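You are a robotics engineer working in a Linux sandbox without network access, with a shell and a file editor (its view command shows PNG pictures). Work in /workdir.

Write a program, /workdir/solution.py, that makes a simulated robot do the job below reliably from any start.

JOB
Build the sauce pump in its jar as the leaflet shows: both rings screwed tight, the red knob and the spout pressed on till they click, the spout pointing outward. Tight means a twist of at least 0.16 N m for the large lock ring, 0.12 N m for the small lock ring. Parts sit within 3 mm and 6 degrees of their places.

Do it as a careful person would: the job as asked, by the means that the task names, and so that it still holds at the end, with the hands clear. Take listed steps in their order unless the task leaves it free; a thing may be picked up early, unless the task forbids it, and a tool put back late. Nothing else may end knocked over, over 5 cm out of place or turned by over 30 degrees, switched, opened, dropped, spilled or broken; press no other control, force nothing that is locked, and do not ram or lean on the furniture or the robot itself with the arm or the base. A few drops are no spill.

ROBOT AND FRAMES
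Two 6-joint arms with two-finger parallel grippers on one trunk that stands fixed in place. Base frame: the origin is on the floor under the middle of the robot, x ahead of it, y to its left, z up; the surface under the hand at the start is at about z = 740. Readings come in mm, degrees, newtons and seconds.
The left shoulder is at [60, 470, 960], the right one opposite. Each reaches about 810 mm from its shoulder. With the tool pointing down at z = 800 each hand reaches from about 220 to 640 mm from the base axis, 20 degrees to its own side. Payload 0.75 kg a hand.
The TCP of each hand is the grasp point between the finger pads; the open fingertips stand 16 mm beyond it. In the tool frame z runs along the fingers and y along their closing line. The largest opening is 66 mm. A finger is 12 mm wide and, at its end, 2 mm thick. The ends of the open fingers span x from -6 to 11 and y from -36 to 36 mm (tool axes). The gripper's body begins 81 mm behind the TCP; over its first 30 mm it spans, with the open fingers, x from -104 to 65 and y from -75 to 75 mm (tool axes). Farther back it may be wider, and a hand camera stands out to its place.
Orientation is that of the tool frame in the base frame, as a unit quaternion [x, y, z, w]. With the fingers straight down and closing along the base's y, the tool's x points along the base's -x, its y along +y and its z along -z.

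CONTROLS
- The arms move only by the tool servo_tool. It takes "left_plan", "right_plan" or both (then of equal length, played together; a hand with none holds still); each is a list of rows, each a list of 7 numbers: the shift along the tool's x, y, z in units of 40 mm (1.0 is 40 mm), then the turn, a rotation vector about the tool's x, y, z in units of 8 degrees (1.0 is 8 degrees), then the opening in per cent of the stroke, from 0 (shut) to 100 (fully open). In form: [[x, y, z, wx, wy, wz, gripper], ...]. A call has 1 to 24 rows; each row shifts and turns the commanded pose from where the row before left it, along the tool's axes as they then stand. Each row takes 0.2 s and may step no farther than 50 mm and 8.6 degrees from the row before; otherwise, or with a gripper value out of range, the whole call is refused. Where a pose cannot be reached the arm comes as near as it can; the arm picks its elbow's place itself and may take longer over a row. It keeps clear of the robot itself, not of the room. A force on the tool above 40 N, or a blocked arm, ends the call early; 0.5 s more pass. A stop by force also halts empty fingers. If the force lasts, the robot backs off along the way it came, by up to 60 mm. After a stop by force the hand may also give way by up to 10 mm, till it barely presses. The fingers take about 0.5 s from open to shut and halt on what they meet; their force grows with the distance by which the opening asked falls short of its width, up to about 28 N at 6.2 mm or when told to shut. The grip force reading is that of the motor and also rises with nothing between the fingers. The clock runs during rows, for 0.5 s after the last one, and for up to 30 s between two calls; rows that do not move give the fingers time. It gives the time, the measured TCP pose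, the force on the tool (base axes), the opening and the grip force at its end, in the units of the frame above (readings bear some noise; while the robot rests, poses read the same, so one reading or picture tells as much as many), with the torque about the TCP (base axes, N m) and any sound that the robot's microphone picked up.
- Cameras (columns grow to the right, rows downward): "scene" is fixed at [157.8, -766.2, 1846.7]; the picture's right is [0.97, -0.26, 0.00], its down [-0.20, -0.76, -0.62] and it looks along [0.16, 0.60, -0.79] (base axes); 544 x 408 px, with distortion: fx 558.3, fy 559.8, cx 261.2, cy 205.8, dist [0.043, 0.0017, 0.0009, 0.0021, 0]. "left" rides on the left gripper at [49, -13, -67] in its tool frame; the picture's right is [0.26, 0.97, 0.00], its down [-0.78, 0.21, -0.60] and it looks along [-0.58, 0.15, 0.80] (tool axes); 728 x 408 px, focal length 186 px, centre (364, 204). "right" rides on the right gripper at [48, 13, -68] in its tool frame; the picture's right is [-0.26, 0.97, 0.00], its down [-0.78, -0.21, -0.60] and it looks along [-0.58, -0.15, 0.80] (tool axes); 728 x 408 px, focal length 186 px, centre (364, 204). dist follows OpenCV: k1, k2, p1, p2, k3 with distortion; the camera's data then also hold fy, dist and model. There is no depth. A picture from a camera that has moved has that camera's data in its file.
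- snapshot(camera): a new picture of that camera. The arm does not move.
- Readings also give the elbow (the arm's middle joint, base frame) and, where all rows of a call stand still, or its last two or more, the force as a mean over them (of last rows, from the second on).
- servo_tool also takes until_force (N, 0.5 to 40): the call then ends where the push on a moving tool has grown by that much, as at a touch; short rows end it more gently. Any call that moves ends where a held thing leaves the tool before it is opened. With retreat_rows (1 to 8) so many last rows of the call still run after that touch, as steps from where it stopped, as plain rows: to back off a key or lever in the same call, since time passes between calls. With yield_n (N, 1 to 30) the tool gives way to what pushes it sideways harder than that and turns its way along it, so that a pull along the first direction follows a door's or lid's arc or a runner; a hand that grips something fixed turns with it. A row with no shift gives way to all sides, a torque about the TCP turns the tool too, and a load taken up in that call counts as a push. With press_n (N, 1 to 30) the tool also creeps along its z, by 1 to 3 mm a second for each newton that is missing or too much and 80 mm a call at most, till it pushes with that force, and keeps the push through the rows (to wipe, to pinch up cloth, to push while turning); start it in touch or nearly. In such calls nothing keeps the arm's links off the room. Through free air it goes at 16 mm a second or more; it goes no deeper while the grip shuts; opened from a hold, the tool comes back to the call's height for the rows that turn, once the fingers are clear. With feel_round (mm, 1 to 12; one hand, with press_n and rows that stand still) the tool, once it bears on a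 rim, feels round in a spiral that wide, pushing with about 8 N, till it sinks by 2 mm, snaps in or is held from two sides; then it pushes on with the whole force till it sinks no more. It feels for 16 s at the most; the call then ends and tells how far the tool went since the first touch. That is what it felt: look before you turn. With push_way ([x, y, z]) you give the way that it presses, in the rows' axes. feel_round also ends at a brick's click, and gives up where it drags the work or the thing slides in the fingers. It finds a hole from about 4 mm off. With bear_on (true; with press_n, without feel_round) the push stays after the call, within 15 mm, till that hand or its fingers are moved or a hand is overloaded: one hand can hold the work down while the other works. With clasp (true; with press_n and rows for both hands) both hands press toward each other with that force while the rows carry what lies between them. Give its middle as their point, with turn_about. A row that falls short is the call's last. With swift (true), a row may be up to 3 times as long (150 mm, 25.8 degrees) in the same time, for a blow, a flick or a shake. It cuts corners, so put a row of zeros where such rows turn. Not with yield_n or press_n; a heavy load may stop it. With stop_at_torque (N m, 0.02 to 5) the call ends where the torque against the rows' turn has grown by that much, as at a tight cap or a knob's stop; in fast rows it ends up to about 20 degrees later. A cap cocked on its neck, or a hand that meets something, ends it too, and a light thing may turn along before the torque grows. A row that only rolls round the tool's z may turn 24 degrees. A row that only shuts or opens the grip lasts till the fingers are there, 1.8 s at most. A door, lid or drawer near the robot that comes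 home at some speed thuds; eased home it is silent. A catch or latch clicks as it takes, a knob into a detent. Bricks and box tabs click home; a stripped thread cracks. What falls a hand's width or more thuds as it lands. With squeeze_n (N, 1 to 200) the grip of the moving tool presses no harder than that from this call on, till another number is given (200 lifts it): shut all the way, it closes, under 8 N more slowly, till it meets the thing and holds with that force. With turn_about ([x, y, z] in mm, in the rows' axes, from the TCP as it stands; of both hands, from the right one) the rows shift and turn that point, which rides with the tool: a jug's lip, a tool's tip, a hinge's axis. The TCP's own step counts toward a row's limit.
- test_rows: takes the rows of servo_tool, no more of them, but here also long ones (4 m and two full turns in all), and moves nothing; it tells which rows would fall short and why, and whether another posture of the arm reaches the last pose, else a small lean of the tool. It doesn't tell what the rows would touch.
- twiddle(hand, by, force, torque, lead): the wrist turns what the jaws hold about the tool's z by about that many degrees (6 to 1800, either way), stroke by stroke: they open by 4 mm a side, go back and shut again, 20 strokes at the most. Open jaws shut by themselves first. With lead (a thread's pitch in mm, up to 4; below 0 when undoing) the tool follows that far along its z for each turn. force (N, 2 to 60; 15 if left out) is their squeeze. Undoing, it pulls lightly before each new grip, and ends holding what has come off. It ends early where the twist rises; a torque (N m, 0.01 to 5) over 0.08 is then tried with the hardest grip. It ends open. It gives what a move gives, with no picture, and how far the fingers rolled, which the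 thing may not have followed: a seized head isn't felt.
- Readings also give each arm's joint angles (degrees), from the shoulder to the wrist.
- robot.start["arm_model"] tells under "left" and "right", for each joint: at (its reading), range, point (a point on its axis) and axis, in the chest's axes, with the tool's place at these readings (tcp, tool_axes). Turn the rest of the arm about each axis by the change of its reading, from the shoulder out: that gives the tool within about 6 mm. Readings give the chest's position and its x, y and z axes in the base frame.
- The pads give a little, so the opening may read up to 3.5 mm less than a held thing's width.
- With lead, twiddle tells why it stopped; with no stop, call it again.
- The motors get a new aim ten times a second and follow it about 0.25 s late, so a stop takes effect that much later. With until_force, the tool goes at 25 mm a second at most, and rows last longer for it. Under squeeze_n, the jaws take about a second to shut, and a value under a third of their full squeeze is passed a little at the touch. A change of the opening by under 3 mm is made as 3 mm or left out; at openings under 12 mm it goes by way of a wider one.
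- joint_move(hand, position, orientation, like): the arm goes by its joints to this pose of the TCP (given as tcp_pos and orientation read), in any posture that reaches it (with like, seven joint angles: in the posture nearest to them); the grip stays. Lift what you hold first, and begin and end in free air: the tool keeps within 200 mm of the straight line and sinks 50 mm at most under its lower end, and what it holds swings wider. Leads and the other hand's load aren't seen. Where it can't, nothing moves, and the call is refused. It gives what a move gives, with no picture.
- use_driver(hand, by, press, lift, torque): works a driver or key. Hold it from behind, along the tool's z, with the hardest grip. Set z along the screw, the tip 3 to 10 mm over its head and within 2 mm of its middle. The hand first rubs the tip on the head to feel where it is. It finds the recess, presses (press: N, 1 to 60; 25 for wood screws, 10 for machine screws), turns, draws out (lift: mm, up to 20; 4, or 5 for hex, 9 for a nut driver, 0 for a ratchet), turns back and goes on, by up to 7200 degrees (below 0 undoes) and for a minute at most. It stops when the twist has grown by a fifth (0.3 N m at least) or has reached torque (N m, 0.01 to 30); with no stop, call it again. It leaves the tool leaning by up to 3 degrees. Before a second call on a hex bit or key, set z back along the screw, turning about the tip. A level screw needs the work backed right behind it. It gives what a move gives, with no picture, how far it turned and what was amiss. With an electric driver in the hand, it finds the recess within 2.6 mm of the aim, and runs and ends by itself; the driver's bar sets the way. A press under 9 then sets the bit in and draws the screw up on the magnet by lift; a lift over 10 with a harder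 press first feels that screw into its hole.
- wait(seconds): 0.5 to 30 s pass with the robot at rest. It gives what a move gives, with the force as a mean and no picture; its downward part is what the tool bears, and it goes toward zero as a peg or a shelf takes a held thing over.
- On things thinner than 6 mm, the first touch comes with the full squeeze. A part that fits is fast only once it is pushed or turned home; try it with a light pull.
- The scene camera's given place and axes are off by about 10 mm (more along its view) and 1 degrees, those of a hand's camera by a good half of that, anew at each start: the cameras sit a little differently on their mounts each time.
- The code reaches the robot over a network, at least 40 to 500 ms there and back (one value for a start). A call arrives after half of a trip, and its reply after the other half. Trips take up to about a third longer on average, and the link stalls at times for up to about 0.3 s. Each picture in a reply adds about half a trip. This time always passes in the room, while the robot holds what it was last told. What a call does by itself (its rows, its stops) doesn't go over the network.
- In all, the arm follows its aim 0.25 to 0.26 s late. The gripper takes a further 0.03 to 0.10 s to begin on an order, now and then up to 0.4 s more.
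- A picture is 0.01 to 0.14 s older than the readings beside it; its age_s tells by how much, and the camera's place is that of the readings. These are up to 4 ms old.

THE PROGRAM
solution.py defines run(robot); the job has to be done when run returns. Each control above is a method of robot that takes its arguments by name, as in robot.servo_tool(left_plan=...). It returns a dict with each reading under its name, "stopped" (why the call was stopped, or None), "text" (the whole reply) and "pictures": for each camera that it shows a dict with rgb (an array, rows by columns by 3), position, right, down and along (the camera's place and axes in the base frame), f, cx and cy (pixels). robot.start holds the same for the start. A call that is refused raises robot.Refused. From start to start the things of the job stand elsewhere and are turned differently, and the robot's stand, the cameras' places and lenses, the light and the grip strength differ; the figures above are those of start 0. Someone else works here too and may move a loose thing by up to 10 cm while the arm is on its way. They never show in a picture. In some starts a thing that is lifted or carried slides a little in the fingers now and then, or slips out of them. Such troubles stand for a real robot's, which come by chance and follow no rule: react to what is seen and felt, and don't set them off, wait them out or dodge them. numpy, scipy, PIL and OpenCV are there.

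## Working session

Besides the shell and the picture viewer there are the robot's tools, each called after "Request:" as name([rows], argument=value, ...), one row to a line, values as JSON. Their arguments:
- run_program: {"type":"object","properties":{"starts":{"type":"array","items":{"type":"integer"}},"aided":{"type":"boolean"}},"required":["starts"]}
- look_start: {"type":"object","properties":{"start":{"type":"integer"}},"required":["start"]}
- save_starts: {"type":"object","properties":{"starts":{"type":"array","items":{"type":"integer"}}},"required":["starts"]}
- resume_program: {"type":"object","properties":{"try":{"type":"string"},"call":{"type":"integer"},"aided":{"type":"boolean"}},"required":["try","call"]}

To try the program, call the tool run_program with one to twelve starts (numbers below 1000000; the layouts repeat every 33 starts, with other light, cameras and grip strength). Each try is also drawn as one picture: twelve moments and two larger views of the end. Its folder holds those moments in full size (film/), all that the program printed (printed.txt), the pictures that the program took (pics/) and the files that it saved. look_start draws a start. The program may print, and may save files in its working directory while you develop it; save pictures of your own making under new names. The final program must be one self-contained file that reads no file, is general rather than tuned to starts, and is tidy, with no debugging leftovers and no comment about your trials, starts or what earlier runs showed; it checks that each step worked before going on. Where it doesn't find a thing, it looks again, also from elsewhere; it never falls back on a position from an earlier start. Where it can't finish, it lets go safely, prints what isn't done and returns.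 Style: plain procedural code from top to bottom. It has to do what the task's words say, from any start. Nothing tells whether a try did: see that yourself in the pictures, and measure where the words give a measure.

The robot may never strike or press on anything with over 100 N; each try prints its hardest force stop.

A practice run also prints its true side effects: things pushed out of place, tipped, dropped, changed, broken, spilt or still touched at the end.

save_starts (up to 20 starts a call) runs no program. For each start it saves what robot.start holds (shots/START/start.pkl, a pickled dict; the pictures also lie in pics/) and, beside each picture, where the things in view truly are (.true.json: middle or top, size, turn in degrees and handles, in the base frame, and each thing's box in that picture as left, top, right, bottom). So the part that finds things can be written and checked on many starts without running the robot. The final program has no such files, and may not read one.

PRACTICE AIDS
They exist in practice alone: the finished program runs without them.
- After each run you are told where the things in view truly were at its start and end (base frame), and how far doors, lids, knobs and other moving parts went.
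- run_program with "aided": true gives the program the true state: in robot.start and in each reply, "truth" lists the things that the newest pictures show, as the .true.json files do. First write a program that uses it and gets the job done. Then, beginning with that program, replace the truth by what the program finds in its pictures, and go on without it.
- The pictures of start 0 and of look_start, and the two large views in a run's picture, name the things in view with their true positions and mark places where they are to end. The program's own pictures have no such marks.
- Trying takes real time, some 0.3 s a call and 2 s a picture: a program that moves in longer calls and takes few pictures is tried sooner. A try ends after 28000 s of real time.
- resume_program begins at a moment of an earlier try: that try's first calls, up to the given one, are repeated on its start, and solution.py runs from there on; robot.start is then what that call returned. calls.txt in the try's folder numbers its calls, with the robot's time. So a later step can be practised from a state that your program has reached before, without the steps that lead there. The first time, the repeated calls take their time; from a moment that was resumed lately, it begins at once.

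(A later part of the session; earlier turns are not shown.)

```bash
cd /workdir; f=runs/049_start129/log.txt; n=$(grep -n "PICK body" $f | head -1 | cut -d: -f1); sed -n "$n,\$p" $f | cut -c1-170 | grep -v "refit body" | head -120
```

```text
 136.6 #67 PICK body right cost 4.7 [383.28 -41.78 869.75] yaw -129.1 tilt 168.0 [0. 0. 0.]
 155.6 #70    sighted body share 0.44 colour 0.37
 155.6 #70       truth body [384.0, -69.0, 806.0] yaw -84.0 tilt 0
 157.1 #72    sighted body share 0.45 colour 0.46
 157.1 #72       truth body [384.0, -69.0, 806.0] yaw -84.0 tilt 0
 161.1 #75       settled 0 [ 0.34 -0.32 -0.56]
 162.7 #76    width 34.6 32.6
 164.3 #78    in hand body [0.1  0.21 0.29] [-0.05 -0.3   0.01] share 0.41 n 208
 164.3 #78 PARK body [ 375.   -210.    741.05] yaw -105.0 tilt 0.0
 168.2 #80    in hand body [-0.09  0.06  0.48] [ 0.1  -0.09 -0.06] share 0.44 n 208
 172.9 #83    set [ 375.21 -209.47  739.97] yaw -104.9 tilt 0.2 [-1.1 -0.1  1.4]
 175.9 #86    sighted body share 0.49 colour 0.21
 175.9 #86       truth body [371.0, -207.0, 806.0] yaw -105.0 tilt 0
 175.9 #86 STATION [306.   -24.   741.68] [] right
 175.9 #86 SLIDE right [-217.36   20.49   -0.  ] [453.29 -38.21 846.86] yaw -81.9 tilt 168.0
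 182.3 #88    refit jar [524.48 -43.78 741.35] yaw 8.1 tilt 0.0 moved [ 1.2   0.54 -0.33] share 0.37 n 135
 182.3 #88    sighted jar share 0.37 colour 0.60
 182.3 #88       truth jar [521.0, -40.0, 796.0] yaw 8.0 tilt 0
 183.9 #90    refit jar [524.11 -43.69 741.45] yaw 8.0 tilt 0.0 moved [-0.35  0.14  0.1 ] share 0.40 n 128
 183.9 #90    sighted jar share 0.40 colour 0.53
 183.9 #90       truth jar [521.0, -40.0, 796.0] yaw 8.0 tilt 0
 187.8 #93       settled 0 [ 0.28 -0.47  0.27]
 190.1 #95    slid 0.00 [ 1.11 -0.07 -0.24] force [-4.98  0.47  9.  ] read [  7.    2.3 -10.9] 2.6
 191.6 #96    slid 0.10 [-0.21  1.18  0.08] force [-4.81  0.46  9.  ] read [13.2  8.  -8.3] 2.6
 193.2 #97    slid 0.20 [-2.79  1.39 -0.11] force [-4.84  0.63  9.  ] read [13.1  5.9 -8.3] 2.6
 194.9 #98    slid 0.30 [-4.44  1.39  0.31] force [-5.26  0.84  9.  ] read [12.1  6.4 -7.7] 2.6
 196.6 #99    slid 0.40 [-0.83 -0.54  0.01] force [-5.93  1.05  9.  ] read [10.4  4.2 -7.9] 2.6
 198.2 #100    slid 0.50 [ 1.68 -2.15 -0.15] force [-6.05  0.97  9.  ] read [  8.3   3.3 -11. ] 2.6
 199.7 #101    slid 0.60 [ 0.11 -1.78  0.17] force [-5.8   0.65  9.  ] read [ 9.2  6.3 -7.5] 2.6
 201.2 #102    slid 0.70 [ 0.5  -2.53 -0.12] force [-5.78  0.38  9.  ] read [ 8.2  5.4 -7.1] 3.0
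 202.7 #103    slid 0.80 [-0.09 -2.2   0.26] force [-5.71  0.    9.  ] read [ 8.5  6.7 -7.8] 3.0
 204.3 #104    slid 0.90 [-0.74 -1.87 -0.04] force [-5.72 -0.33  9.  ] read [ 7.9  5.7 -5.9] 2.6
 205.8 #105    slid 1.00 [ 0.06 -1.54  0.08] force [-5.83 -0.61  9.  ] read [ 8.1  5.8 -8.3] 3.0
 206.9 #106    slid 1.00 [1.44 0.17 0.08] force [-5.82 -0.84  9.  ] read [  5.2   2.8 -10. ] 3.0
 211.5 #110    refit jar [304.99 -24.13 740.93] yaw 7.7 tilt 0.0 moved [-0.42 -0.55 -0.52] share 0.43 n 133
 211.5 #110    sighted jar share 0.43 colour 0.55
 211.5 #110       truth jar [302.0, -21.0, 796.0] yaw 7.0 tilt 0
 211.5 #110 PICK body right cost 5.2 [ 384.51 -180.95  868.72] yaw 179.9 tilt 180.0 [0. 0. 0.]
 219.2 #112    sighted body share 0.54 colour 0.49
 219.2 #112       truth body [371.0, -207.0, 806.0] yaw -105.0 tilt 0
 220.7 #114    sighted body share 0.51 colour 0.52
 220.7 #114       truth body [371.0, -207.0, 806.0] yaw -105.0 tilt 0
 224.7 #117       settled 0 [0.53 0.49 0.76]
 226.3 #118    width 34.6 32.7
 227.8 #120    in hand body [ 0.3   0.19 -0.03] [ 0.09 -0.31  0.06] share 0.43 n 192
 227.8 #121    >> servo_tool stopped in row 9 (right hand): the held thing left the tool; the commanded pose is now the measured one ['heard: thud', 'stopped in row 9 (ri
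 231.8 #121 TROUBLE the right hand was stopped: stopped in row 9 (right hand): the held thing left the tool; the commanded pose is now the measured one
 234.0 #123 SEARCH body [ 367.81 -188.3   958.87]
 245.6 #132    found 0.33403304304342524 [ 368.03 -206.39  761.58] yaw -128.7 tilt 83.1
 245.6 #132       truth body [414.0, -244.0, 770.0] yaw -128.0 tilt 82
 245.6 #132 RELAY body
 245.6 #132 PICK body right cost 15.4 [ 431.28 -218.66  776.06] yaw 141.3 tilt 148.9 [0. 0. 0.]
 268.6 #134    sighted body share 0.50 colour 0.69
 268.6 #134       truth body [414.0, -244.0, 770.0] yaw -128.0 tilt 82
 270.1 #136    sighted body share 0.57 colour 0.69
 270.1 #136       truth body [414.0, -244.0, 770.0] yaw -128.0 tilt 82
 274.2 #139       settled 0 [0.17 0.35 0.25]
 275.9 #140    width 35.6 33.1
 277.4 #142    in hand body [-0.13  0.12 -0.07] [-0.45 -1.15  0.01] share 0.49 n 83
 277.4 #142 PARK body [ 390.   -195.    741.05] yaw 15.0 tilt 0.0
 277.4 #143    >> servo_tool stopped in row 6 (right hand): the held thing left the tool; the commanded pose is now the measured one ['stopped in row 6 (right hand): the 
 280.6 #143 TROUBLE the right hand was stopped: stopped in row 6 (right hand): the held thing left the tool; the commanded pose is now the measured one
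 286.0 #147 SEARCH body [ 417.2  -248.19  877.64]
 298.2 #155    found 0.2623016583493553 [ 378.76 -213.28  779.65] yaw -117.9 tilt 86.6
 298.2 #155       truth body [437.0, -241.0, 774.0] yaw -120.0 tilt 78
 298.2 #155 RELAY body
 298.2 #155 PICK body right cost 15.9 [ 443.8  -214.01  791.01] yaw 152.7 tilt 145.4 [0. 0. 0.]
 318.4 #157    sighted body share 0.31 colour 0.91
 318.4 #157       truth body [437.0, -241.0, 774.0] yaw -120.0 tilt 78
 319.9 #159    sighted body share 0.39 colour 0.90
 319.9 #159       truth body [437.0, -241.0, 774.0] yaw -120.0 tilt 78
 324.1 #162       settled 0 [0.32 0.51 0.13]
 325.8 #163    width 31.0 33.3
 325.8 #163 TROUBLE the body is not in the fingers
 330.1 #166 SEARCH body [ 435.81 -239.57  786.07]
 342.5 #174    found 0.2674294311269564 [ 379.17 -210.17  780.5 ] yaw -119.2 tilt 86.5
 342.5 #174       truth body [438.0, -240.0, 774.0] yaw -120.0 tilt 78
 342.5 #174 RELAY body
 342.5 #174 PICK body right cost 15.8 [ 444.27 -212.12  791.38] yaw 150.7 tilt 145.5 [0. 0. 0.]
 362.9 #176    sighted body share 0.39 colour 0.92
 362.9 #176       truth body [438.0, -240.0, 774.0] yaw -120.0 tilt 78
 364.4 #178    sighted body share 0.41 colour 0.87
 364.4 #178       truth body [438.0, -240.0, 774.0] yaw -120.0 tilt 78
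 368.6 #181       settled 0 [-0.55  0.87 -0.79]
 369.8 #182    width 31.4 33.2
 369.8 #182 TROUBLE the body is not in the fingers
 374.1 #185 SEARCH body [ 436.82 -238.44  786.64]
 386.5 #193    found 0.2861389195310787 [ 379.75 -209.71  781.75] yaw -118.8 tilt 87.0
 386.5 #193       truth body [439.0, -239.0, 774.0] yaw -120.0 tilt 78
 386.5 #193 RELAY body
 386.5 #193 PICK body right cost 15.9 [ 444.88 -211.35  792.46] yaw 151.5 tilt 145.0 [0. 0. 0.]
 408.4 #195    sighted body share 0.32 colour 0.90
 408.4 #195       truth body [439.0, -239.0, 774.0] yaw -120.0 tilt 78
 409.9 #197    sighted body share 0.41 colour 0.89
 409.9 #197       truth body [439.0, -239.0, 774.0] yaw -120.0 tilt 78
 414.1 #200       settled 0 [ 0.5   0.9  -0.29]
 415.2 #201    width 30.7 32.9
 415.2 #201 TROUBLE the body is not in the fingers
 419.6 #204 SEARCH body [ 437.97 -237.65  786.8 ]
 432.0 #212    found 0.2940099782663661 [ 380.65 -208.38  780.42] yaw -118.8 tilt 86.3
 432.0 #212       truth body [440.0, -238.0, 774.0] yaw -120.0 tilt 78
 432.0 #212 RELAY body
 432.0 #212 PICK body right cost 15.9 [ 445.74 -209.89  791.44] yaw 151.0 tilt 145.7 [0. 0. 0.]
 462.9 #214    sighted body share 0.38 colour 0.92
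 462.9 #214       truth body [440.0, -238.0, 774.0] yaw -120.0 tilt 78
 464.5 #216    sighted body share 0.39 colour 0.89
 464.5 #216       truth body [440.0, -238.0, 774.0] yaw -120.0 tilt 78
 468.8 #219       settled 0 [-0.11 -0.19 -0.34]
 470.4 #220    width 31.4 33.1
 470.4 #220 TROUBLE the body is not in the fingers
 470.4 #220 Traceback (most recent call last):
  File "solution.py", line 2138, in run
    persist(place, name)
    ~~~~~~~^^^^^^^^^^^^^
  File "solution.py", line 2107, in persist
    raise RuntimeError("too many mishaps")
RuntimeError: too many mishaps

 480.8 #226 real time 711
```

```bash
cd /workdir; cat src/e_plan.py
```

```text
# ---------------------------------------------------------------- keeping clear

@cache
def skin(name):
    """Points all over a part."""
    points = []
    for piece in SHAPES[name]["bulk"]:
        low, high = piece["rings"]
        rings = [low + share * (high - low) for share in np.linspace(0, 1, int(np.linalg.norm(high - low, axis=1).max() / 14) + 2)]
        rings += [high.mean(0) + share * (high - high.mean(0)) for share in (0.25, 0.6)]
        points += [along(np.vstack([ring, ring[:1]]), 5)[:, :3] for ring in rings]
    return np.vstack(points)


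def obstacles(*without):
    held = [arms[hand]["load"] for hand in HANDS]
    return np.vstack([state["clutter"], *(apply(pose, skin(name)) for name, pose in places.items()
                                          if name not in without and name not in held)])


def depth_in(points, solids):
    """About how deep each point lies in the convex solids; below 0 outside."""
    return np.max([-(points @ piece["planes"][:, :3].T + piece["planes"][:, 3]).max(-1) for piece in solids], 0)


def gap(points, solids):
    """About how far the nearest of the points is from the convex solids."""
    corners = np.vstack([ring for piece in solids for ring in piece["rings"]])
    points = points[((points > corners.min(0) - 40) & (points < corners.max(0) + 40)).all(1)]
    return -depth_in(points, solids).max(initial=-40)


def room(hand, pose, width, points):
    """The gap between the points and the hand at this pose; its bulky parts count as nearer than they are."""
    local = apply(inverse(pose), points[(abs(points - pose[:3, 3]) < 270).all(1)])
    floor = apply(pose, np.vstack([piece["rings"][1] for piece in PALM]))[:, 2].min() - state["table"]
    wrist, elbow = pose[:3, 3] - HAND * pose[:3, 2], elbow_of(hand, joints_for(hand, pose))
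    high = points[points[:, 2] > min(wrist[2], elbow[2]) - 90] - wrist
    share = np.clip(high @ (elbow - wrist) / FOREARM ** 2, 0, 1)
    forearm = np.linalg.norm(high - share[:, None] * (elbow - wrist), axis=1).min(initial=100) - 45
    return min(gap(local, finger_solids(round(width))), min(gap(local, PALM), floor + 4, forearm) - 7)


def pose_cost(hand, pose, rise, width, points):
    """How awkward it is to come down to this pose from above; endless where it cannot be done."""
    margin = min(reach_margin(hand, shifted(pose, height * UP)) for height in (0, rise))
    if margin < 1.5:
        return np.inf
    free = min(room(hand, shifted(pose, height * UP), width, points) for height in (0, 30)) + state["leeway"]
    bend, spin = np.degrees(readings_for(hand, pose)[4:])
    return np.inf if free < 1 or bend < 13 else 20 / (margin + 2) + 20 / (free + 1) + (spin / 143) ** 2 + (19 / bend) ** 4


def raised(hand, pose, height):
    """The pose lifted to the height, drawn in and straightened as far as the arm needs it."""
    pose = shifted(pose, max(height - pose[2, 3], 0) * UP)
    inward = unit((arms[hand]["shoulder"] - pose[:3, 3]) * [1, 1, 0])
    lean = Rotation.align_vectors(-UP, pose[:3, 2])[0].as_rotvec()
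    for pull in range(0, 300, 15):
        for share in (0, 0.35, 0.7, 1):
            trial = make_pose(pose[:3, 3] + pull * inward, Rotation.from_rotvec(share * lean).as_matrix() @ pose[:3, :3])
            if reach_margin(hand, trial) > 1.4:
                return trial
    return pose


def route_room(hand, poses, points):
    """The least gap of the hand and its load on the way through the poses; near both ends less will do."""
    arm = arms[hand]
    path = [true_pose(hand, joints) for start, goal in zip(poses, poses[1:]) for joints in joints_along(hand, start, goal, 25)]
    least = 40
    for pose in path:
        free = room(hand, pose, arm["width"], points)
        if arm["load"]:
            load, shape = pose @ arm["grip"], SHAPES[arm["load"]]
            free = min(free, gap(apply(inverse(load), points), shape["bulk"]), apply(load, shape["corners"])[:, 2].min() - state["table"])
        from_end = min(np.linalg.norm(pose[:3, 3] - end[:3, 3]) for end in (poses[0], poses[-1]))
        least = min(least, free + max(0, 22 - from_end / 3), 40 if reach_margin(hand, pose) > -1 else -20)
    return least


def home_pose(hand):
    return make_pose([300, arms[hand]["shoulder"][1] * 0.85, state["table"] + 260], pointing(0))


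def route(hand, goal):
    """The lowest way to the goal that passes well over everything."""
    start, points = true_pose(hand), obstacles()
    low = min(start[2, 3], goal[2, 3])
    ways = [[raised(hand, start, low + rise), raised(hand, goal, low + rise)] for rise in (0, 40, 80, 130, 180, 240, 300)]
    ways = [[]] + ways + [[first, raised(hand, home_pose(hand), first[2, 3]), last] for first, last in ways]
    best = (-np.inf, [])
    for way in ways:
        best = max(best, (route_room(hand, [start, *way, goal], points), way), key=lambda found: found[0])
        if best[0] > 20:
            break
    if best[0] < 2:
        raise RuntimeError("no clear way for the %s hand" % hand)
    return [pose for pose in best[1] if min(abs(pose - end).max() for end in (start, goal)) > 0.01] + [goal]


def go(hand, goal):
    renew_command(hand)
    stopped = move(hand, *route(hand, goal), stride=25.0 if arms[hand]["load"] else 40.0)
    if stopped and stopped != "out of reach":
        raise RuntimeError("the %s hand was stopped: %s" % (hand, stopped))


def make_way(hand):
    """Takes the other hand to its own side."""
    other = HANDS[hand == "left"]
    if abs(true_pose(other)[1, 3]) < 330:
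        go(other, home_pose(other))


# ---------------------------------------------------------------- choosing grasps

# How each part is taken: at which points, its width there, the height of what lies under the fingertips,
# and the headings of the hand, all in the part's own frame.
ANY, LEANS = range(0, 360, 15), (0, 12, 24, 33, 41, 48, -15, -30, -42)
GRIPS = {
    "body": ([(LARGE_TUBE, 0, 118)], 36, 14, ANY),
    "large ball": ([(0, 0, 9)], 19, 0, ANY),
    "small ball": ([(0, 0, 7.5)], 14, 0, ANY),
    "spring": ([(0, 0, 34)], 27, 0, ANY),
    "rod": ([(0, 0, 88)], 10, 10, ANY),
    "lid": ([(x, 0, 17.5) for x in (0, -15, 15)], 50, 9, (0, 180)),
    "bush": ([(0, 0, 18.5)], 17, 10.7, ANY),
    "large ring": ([(0, 0, 15)], 47, 0, ANY),
    "small ring": ([(0, 0, 9)], 33, 0, ANY),
    "first collar": ([(0, 0, 7.5)], 24, 0, ANY),
    "second collar": ([(0, 0, 7.5)], 24, 0, ANY),
    "spout": ([(0, 0, 23)], 22, 0, ANY),
    "knob": ([(0, 0, 9.5)], 40, 0, ANY),
}
HOVER = 22.0


def grasp_at(point, rotation):
    return make_pose(point - rotation @ PAD, rotation)


@cache
def grasps(name, level):
    """Poses of the hand in the part's frame, each with the part's width there, for a part whose pose has this third row."""
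    points, width, floor, headings = GRIPS[name]
    up = np.array(level[:3])
    if name != "spout" and up[2] > 0.7:
        return [(grasp_at([x, y, max(z, floor + 6.5 + 0.07 * abs(lean))], pointing(heading, lean)), width)
                for x, y, z in points for heading in headings for lean in LEANS]
    frames, found = [(make_pose([LARGE_TUBE, 0, 50] if name == "body" else points[0]), width)], []
    if name == "spout":
        frames.append((make_pose([28, 0, 58], turn(1, np.pi / 2)), 12))
    for frame, across in frames:
        tips = np.vstack([piece["rings"][1] for piece in finger_solids(across + 12)])
        for grasp in [frame @ grasp_at(0 * UP, pointing(heading, lean)) for heading in headings for lean in range(-140, 141, 8)]:
            sunk = state["table"] + 0.5 - level[3] - (apply(grasp, tips) @ up).min()
            if sunk < 3.5 and abs(grasp[:3, 1] @ up) < 0.3:
                found.append((shifted(grasp, max(sunk, 0) * up), across))
    return found


def turns_of(pose, angles=ANY):
    return [shifted(upright(0, 0, 0, angle) @ make_pose([0, 0, 0], pose[:3, :3]), pose[:3, 3]) for angle in np.radians(angles)]


def lean_of(tool):
    return 180 - tilt_of(tool)


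def hover_rise(name, place, grasp):
    """How far over the grasp the fingertips are clear of the part."""
    return apply(place, SHAPES[name]["corners"])[:, 2].max() - apply(place @ grasp, PAD)[2] + HOVER + 6


def slant_cost(tool):
    return np.inf if abs(tool[2, 1]) > 0.3 else (lean_of(tool) / 32) ** 2 + 8 * abs(tool[2, 1])


def pull_for(hand, name, place, grasp, points):
    """Far out, a heavy part cannot be lifted: the shift along the bench that brings it near enough, or None."""
    length = (shoulder_load(hand, place @ grasp, name) - 1005) / 1.6
    if length < 0:
        return 0 * UP
    inward = unit((arms[hand]["shoulder"] - place[:3, 3]) * [1, 1, 0])
    for angle in np.radians([0, 25, -25, 45, -45]):
        shift = turn(2, angle) @ inward * (length + 15) / np.cos(angle)
        passed = [shifted(place, share * shift) for share in (0.5, 1.1)]
        if all(min(gap(apply(inverse(pose), points), SHAPES[name]["bulk"]), room(hand, pose @ grasp, 40, points)) > 4 for pose in passed):
            return shift
    return None


def putting_cost(hand, name, tool, rise, width, points):
    cost = slant_cost(tool) + (shoulder_load(hand, tool, name) / 965) ** 40
    return cost + pose_cost(hand, tool, rise + HOVER, width + 9, points) if cost < 30 else np.inf


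def task_for(name, goals, rise, hands=HANDS):
    """What is to be done with a part: to bring it down by the rise to one of the goals. The task keeps the costs found for it."""
    return {"name": name, "goals": goals, "rise": rise, "hands": hands, "around": obstacles(name), "known": {}}


def goal_costs(task, hand, grasp, width):
    costs = []
    for goal in task["goals"]:
        key = hand, ((goal @ grasp).round(1) + 0.0).tobytes()
        if key not in task["known"]:
            task["known"][key] = putting_cost(hand, task["name"], goal @ grasp, task["rise"], width, task["around"])
        costs.append(task["known"][key])
    return np.array(costs)


def plan(task, place, tolls=0):
    """The least awkward way to take the part from a place and do the task; its cost is endless where there is none.

    Each goal may have a toll for what follows from there.
    """
    name, best = task["name"], {"cost": np.inf}
    scene = np.vstack([task["around"], apply(place, skin(name))])
    options = [(slant_cost(place @ grasp), grasp, width) for grasp, width in grasps(name, tuple(place[2].round(3)))]
    for slant, grasp, width in sorted(options, key=lambda option: option[0]):
        for hand in task["hands"] if slant < best["cost"] and lean_of(place @ grasp) < 55 else []:
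            if reach_margin(hand, place @ grasp) < 1.5:
                continue
            putting = goal_costs(task, hand, grasp, width) + tolls
            cost = slant + putting.min() + min(shoulder_load(hand, place @ grasp, name) / 965, 1.04) ** 40
            if cost < best["cost"]:
                cost += pose_cost(hand, place @ grasp, hover_rise(name, place, grasp), width + 12, scene)
            pull = pull_for(hand, name, place, grasp, task["around"]) if cost < best["cost"] else None
            if pull is not None and cost + np.linalg.norm(pull) / 8 < best["cost"]:
                best = {"cost": cost + np.linalg.norm(pull) / 8, "hand": hand, "grasp": grasp, "width": width, "pull": pull,
                        "goal": task["goals"][putting.argmin()]}
    return best
```

```bash
cd /workdir/dev; cat show.py | head -40; cat zoom.py | head -30; python3 zoom.py 49 129 body 110 120 134 136 142 157 159 176
```

```text
"""show.py run start n1 n2 ... [-r raw] [-z zoom radius px] : pictures with the model as it stood after them"""
from offl import *
def restore_at(R,i):
    r=R[i]
    for h in HANDS: arms[h].update(r['arms'][h])
    places.clear(); places.update(r.get('places',{}))
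def view_at(R,n,after=False):
    i=[k for k,r in enumerate(R) if r['n']==n][0]
    restore_at(R,i); state['reply']=[r for r in R[:i+1] if 'clock' in r][-1]
    for h in HANDS:
        arms[h].setdefault('base',np.zeros(3)); arms[h]['width']=state['reply'][h+'_grip_width']
    h=[c for c in R[i]['pictures'] if c!='scene'][0]
    if after and i+1<len(R) and 'places' in R[i+1]: places.update(R[i+1]['places'])
    return view_of(h,R[i]['pictures'][h])
def overlay(v,raw=False,k=2,box=(170,0,570,330),names=None):
    x0,y0,x1,y1=box; im=cv2.resize(v['rgb'][y0:y1,x0:x1],None,fx=k,fy=k,interpolation=cv2.INTER_CUBIC); im=(255*(im/255.)**.7).astype(np.uint8)
    if not raw:
        for nm in names or places:
            P=places[nm]
            if np.linalg.norm(P[:3,3]-v['pose'][:3,3])>330: continue
            e=visible_edges(SHAPES[nm],P,v,[nm])
            for p in (project(v,apply(P,e[:,:3]))-[x0,y0]+.5)*k-.5: cv2.circle(im,(int(p[0]*16),int(p[1]*16)),14,(255,0,255),-1,cv2.LINE_AA,4)
    return im
if __name__=='__main__':
    a=sys.argv[1:]; R=load(int(a[0]),int(a[1])); ns=[int(x) for x in a[2:] if x.isdigit()]
    box=(0,0,728,408) if '-f' in a else (240,100,520,330) if '-z' in a else (170,40,590,408); k=1 if '-f' in a else 2.5 if '-z' in a else 1.7
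    ims=[overlay(view_at(R,n,True),'-r' in a,k,box) for n in ns]
    montage(ims,min(len(ims),2),'/workdir/tmp/o.png',labels=ns)
"""zoom.py run start name radius n1 n2 ... [-r] : crops round a part"""
from show import *
a=sys.argv[1:]; R=load(int(a[0]),int(a[1])); name=a[2].split('@')[0]; rad=float(a[3]); ns=[int(x) for x in a[4:] if x.isdigit()]; ims=[]
for n in ns:
    v=view_at(R,n,True); P=places[name]; c=apply(P,eval(a[2].split('@')[1]) if '@' in a[2] else SHAPES[name]['middle'])
    im,M=crop(v,c,rad,450,.6)
    if '-r' not in a:
        for nm,Q in places.items():
            if np.linalg.norm(Q[:3,3]-c)<200:
                for p in project(v,apply(Q,visible_edges(SHAPES[nm],Q,v,[nm])[:,:3]))@M[:,:2].T+M[:,2]:
                    if abs(p).max()<999: cv2.circle(im,(int(p[0]*16),int(p[1]*16)),16,(255,0,255),-1,cv2.LINE_AA,4)
    ims.append(im)
montage(ims,min(3,len(ims)),'/workdir/tmp/o.png',labels=ns)
```

```bash
cd /workdir; wc -l src/*; ls runs | tail -12; df -h /workdir | tail -1
```

```text
   174 src/a_kin.py
   105 src/a_shapes.py
   162 src/b_cam.py
    84 src/c_calib.py
   199 src/d_move.py
   234 src/e_plan.py
   274 src/f_find.py
   272 src/g_hand.py
   118 src/h_jar.py
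   533 src/i_build.py
  2155 total
047_start124
047_start125
047_start126
047_start127
048_start122
048_start124
049_start124
049_start128
049_start129
049_start130
049_start131
049_start141
/dev/vda        252G   20G   62G  25% /
```

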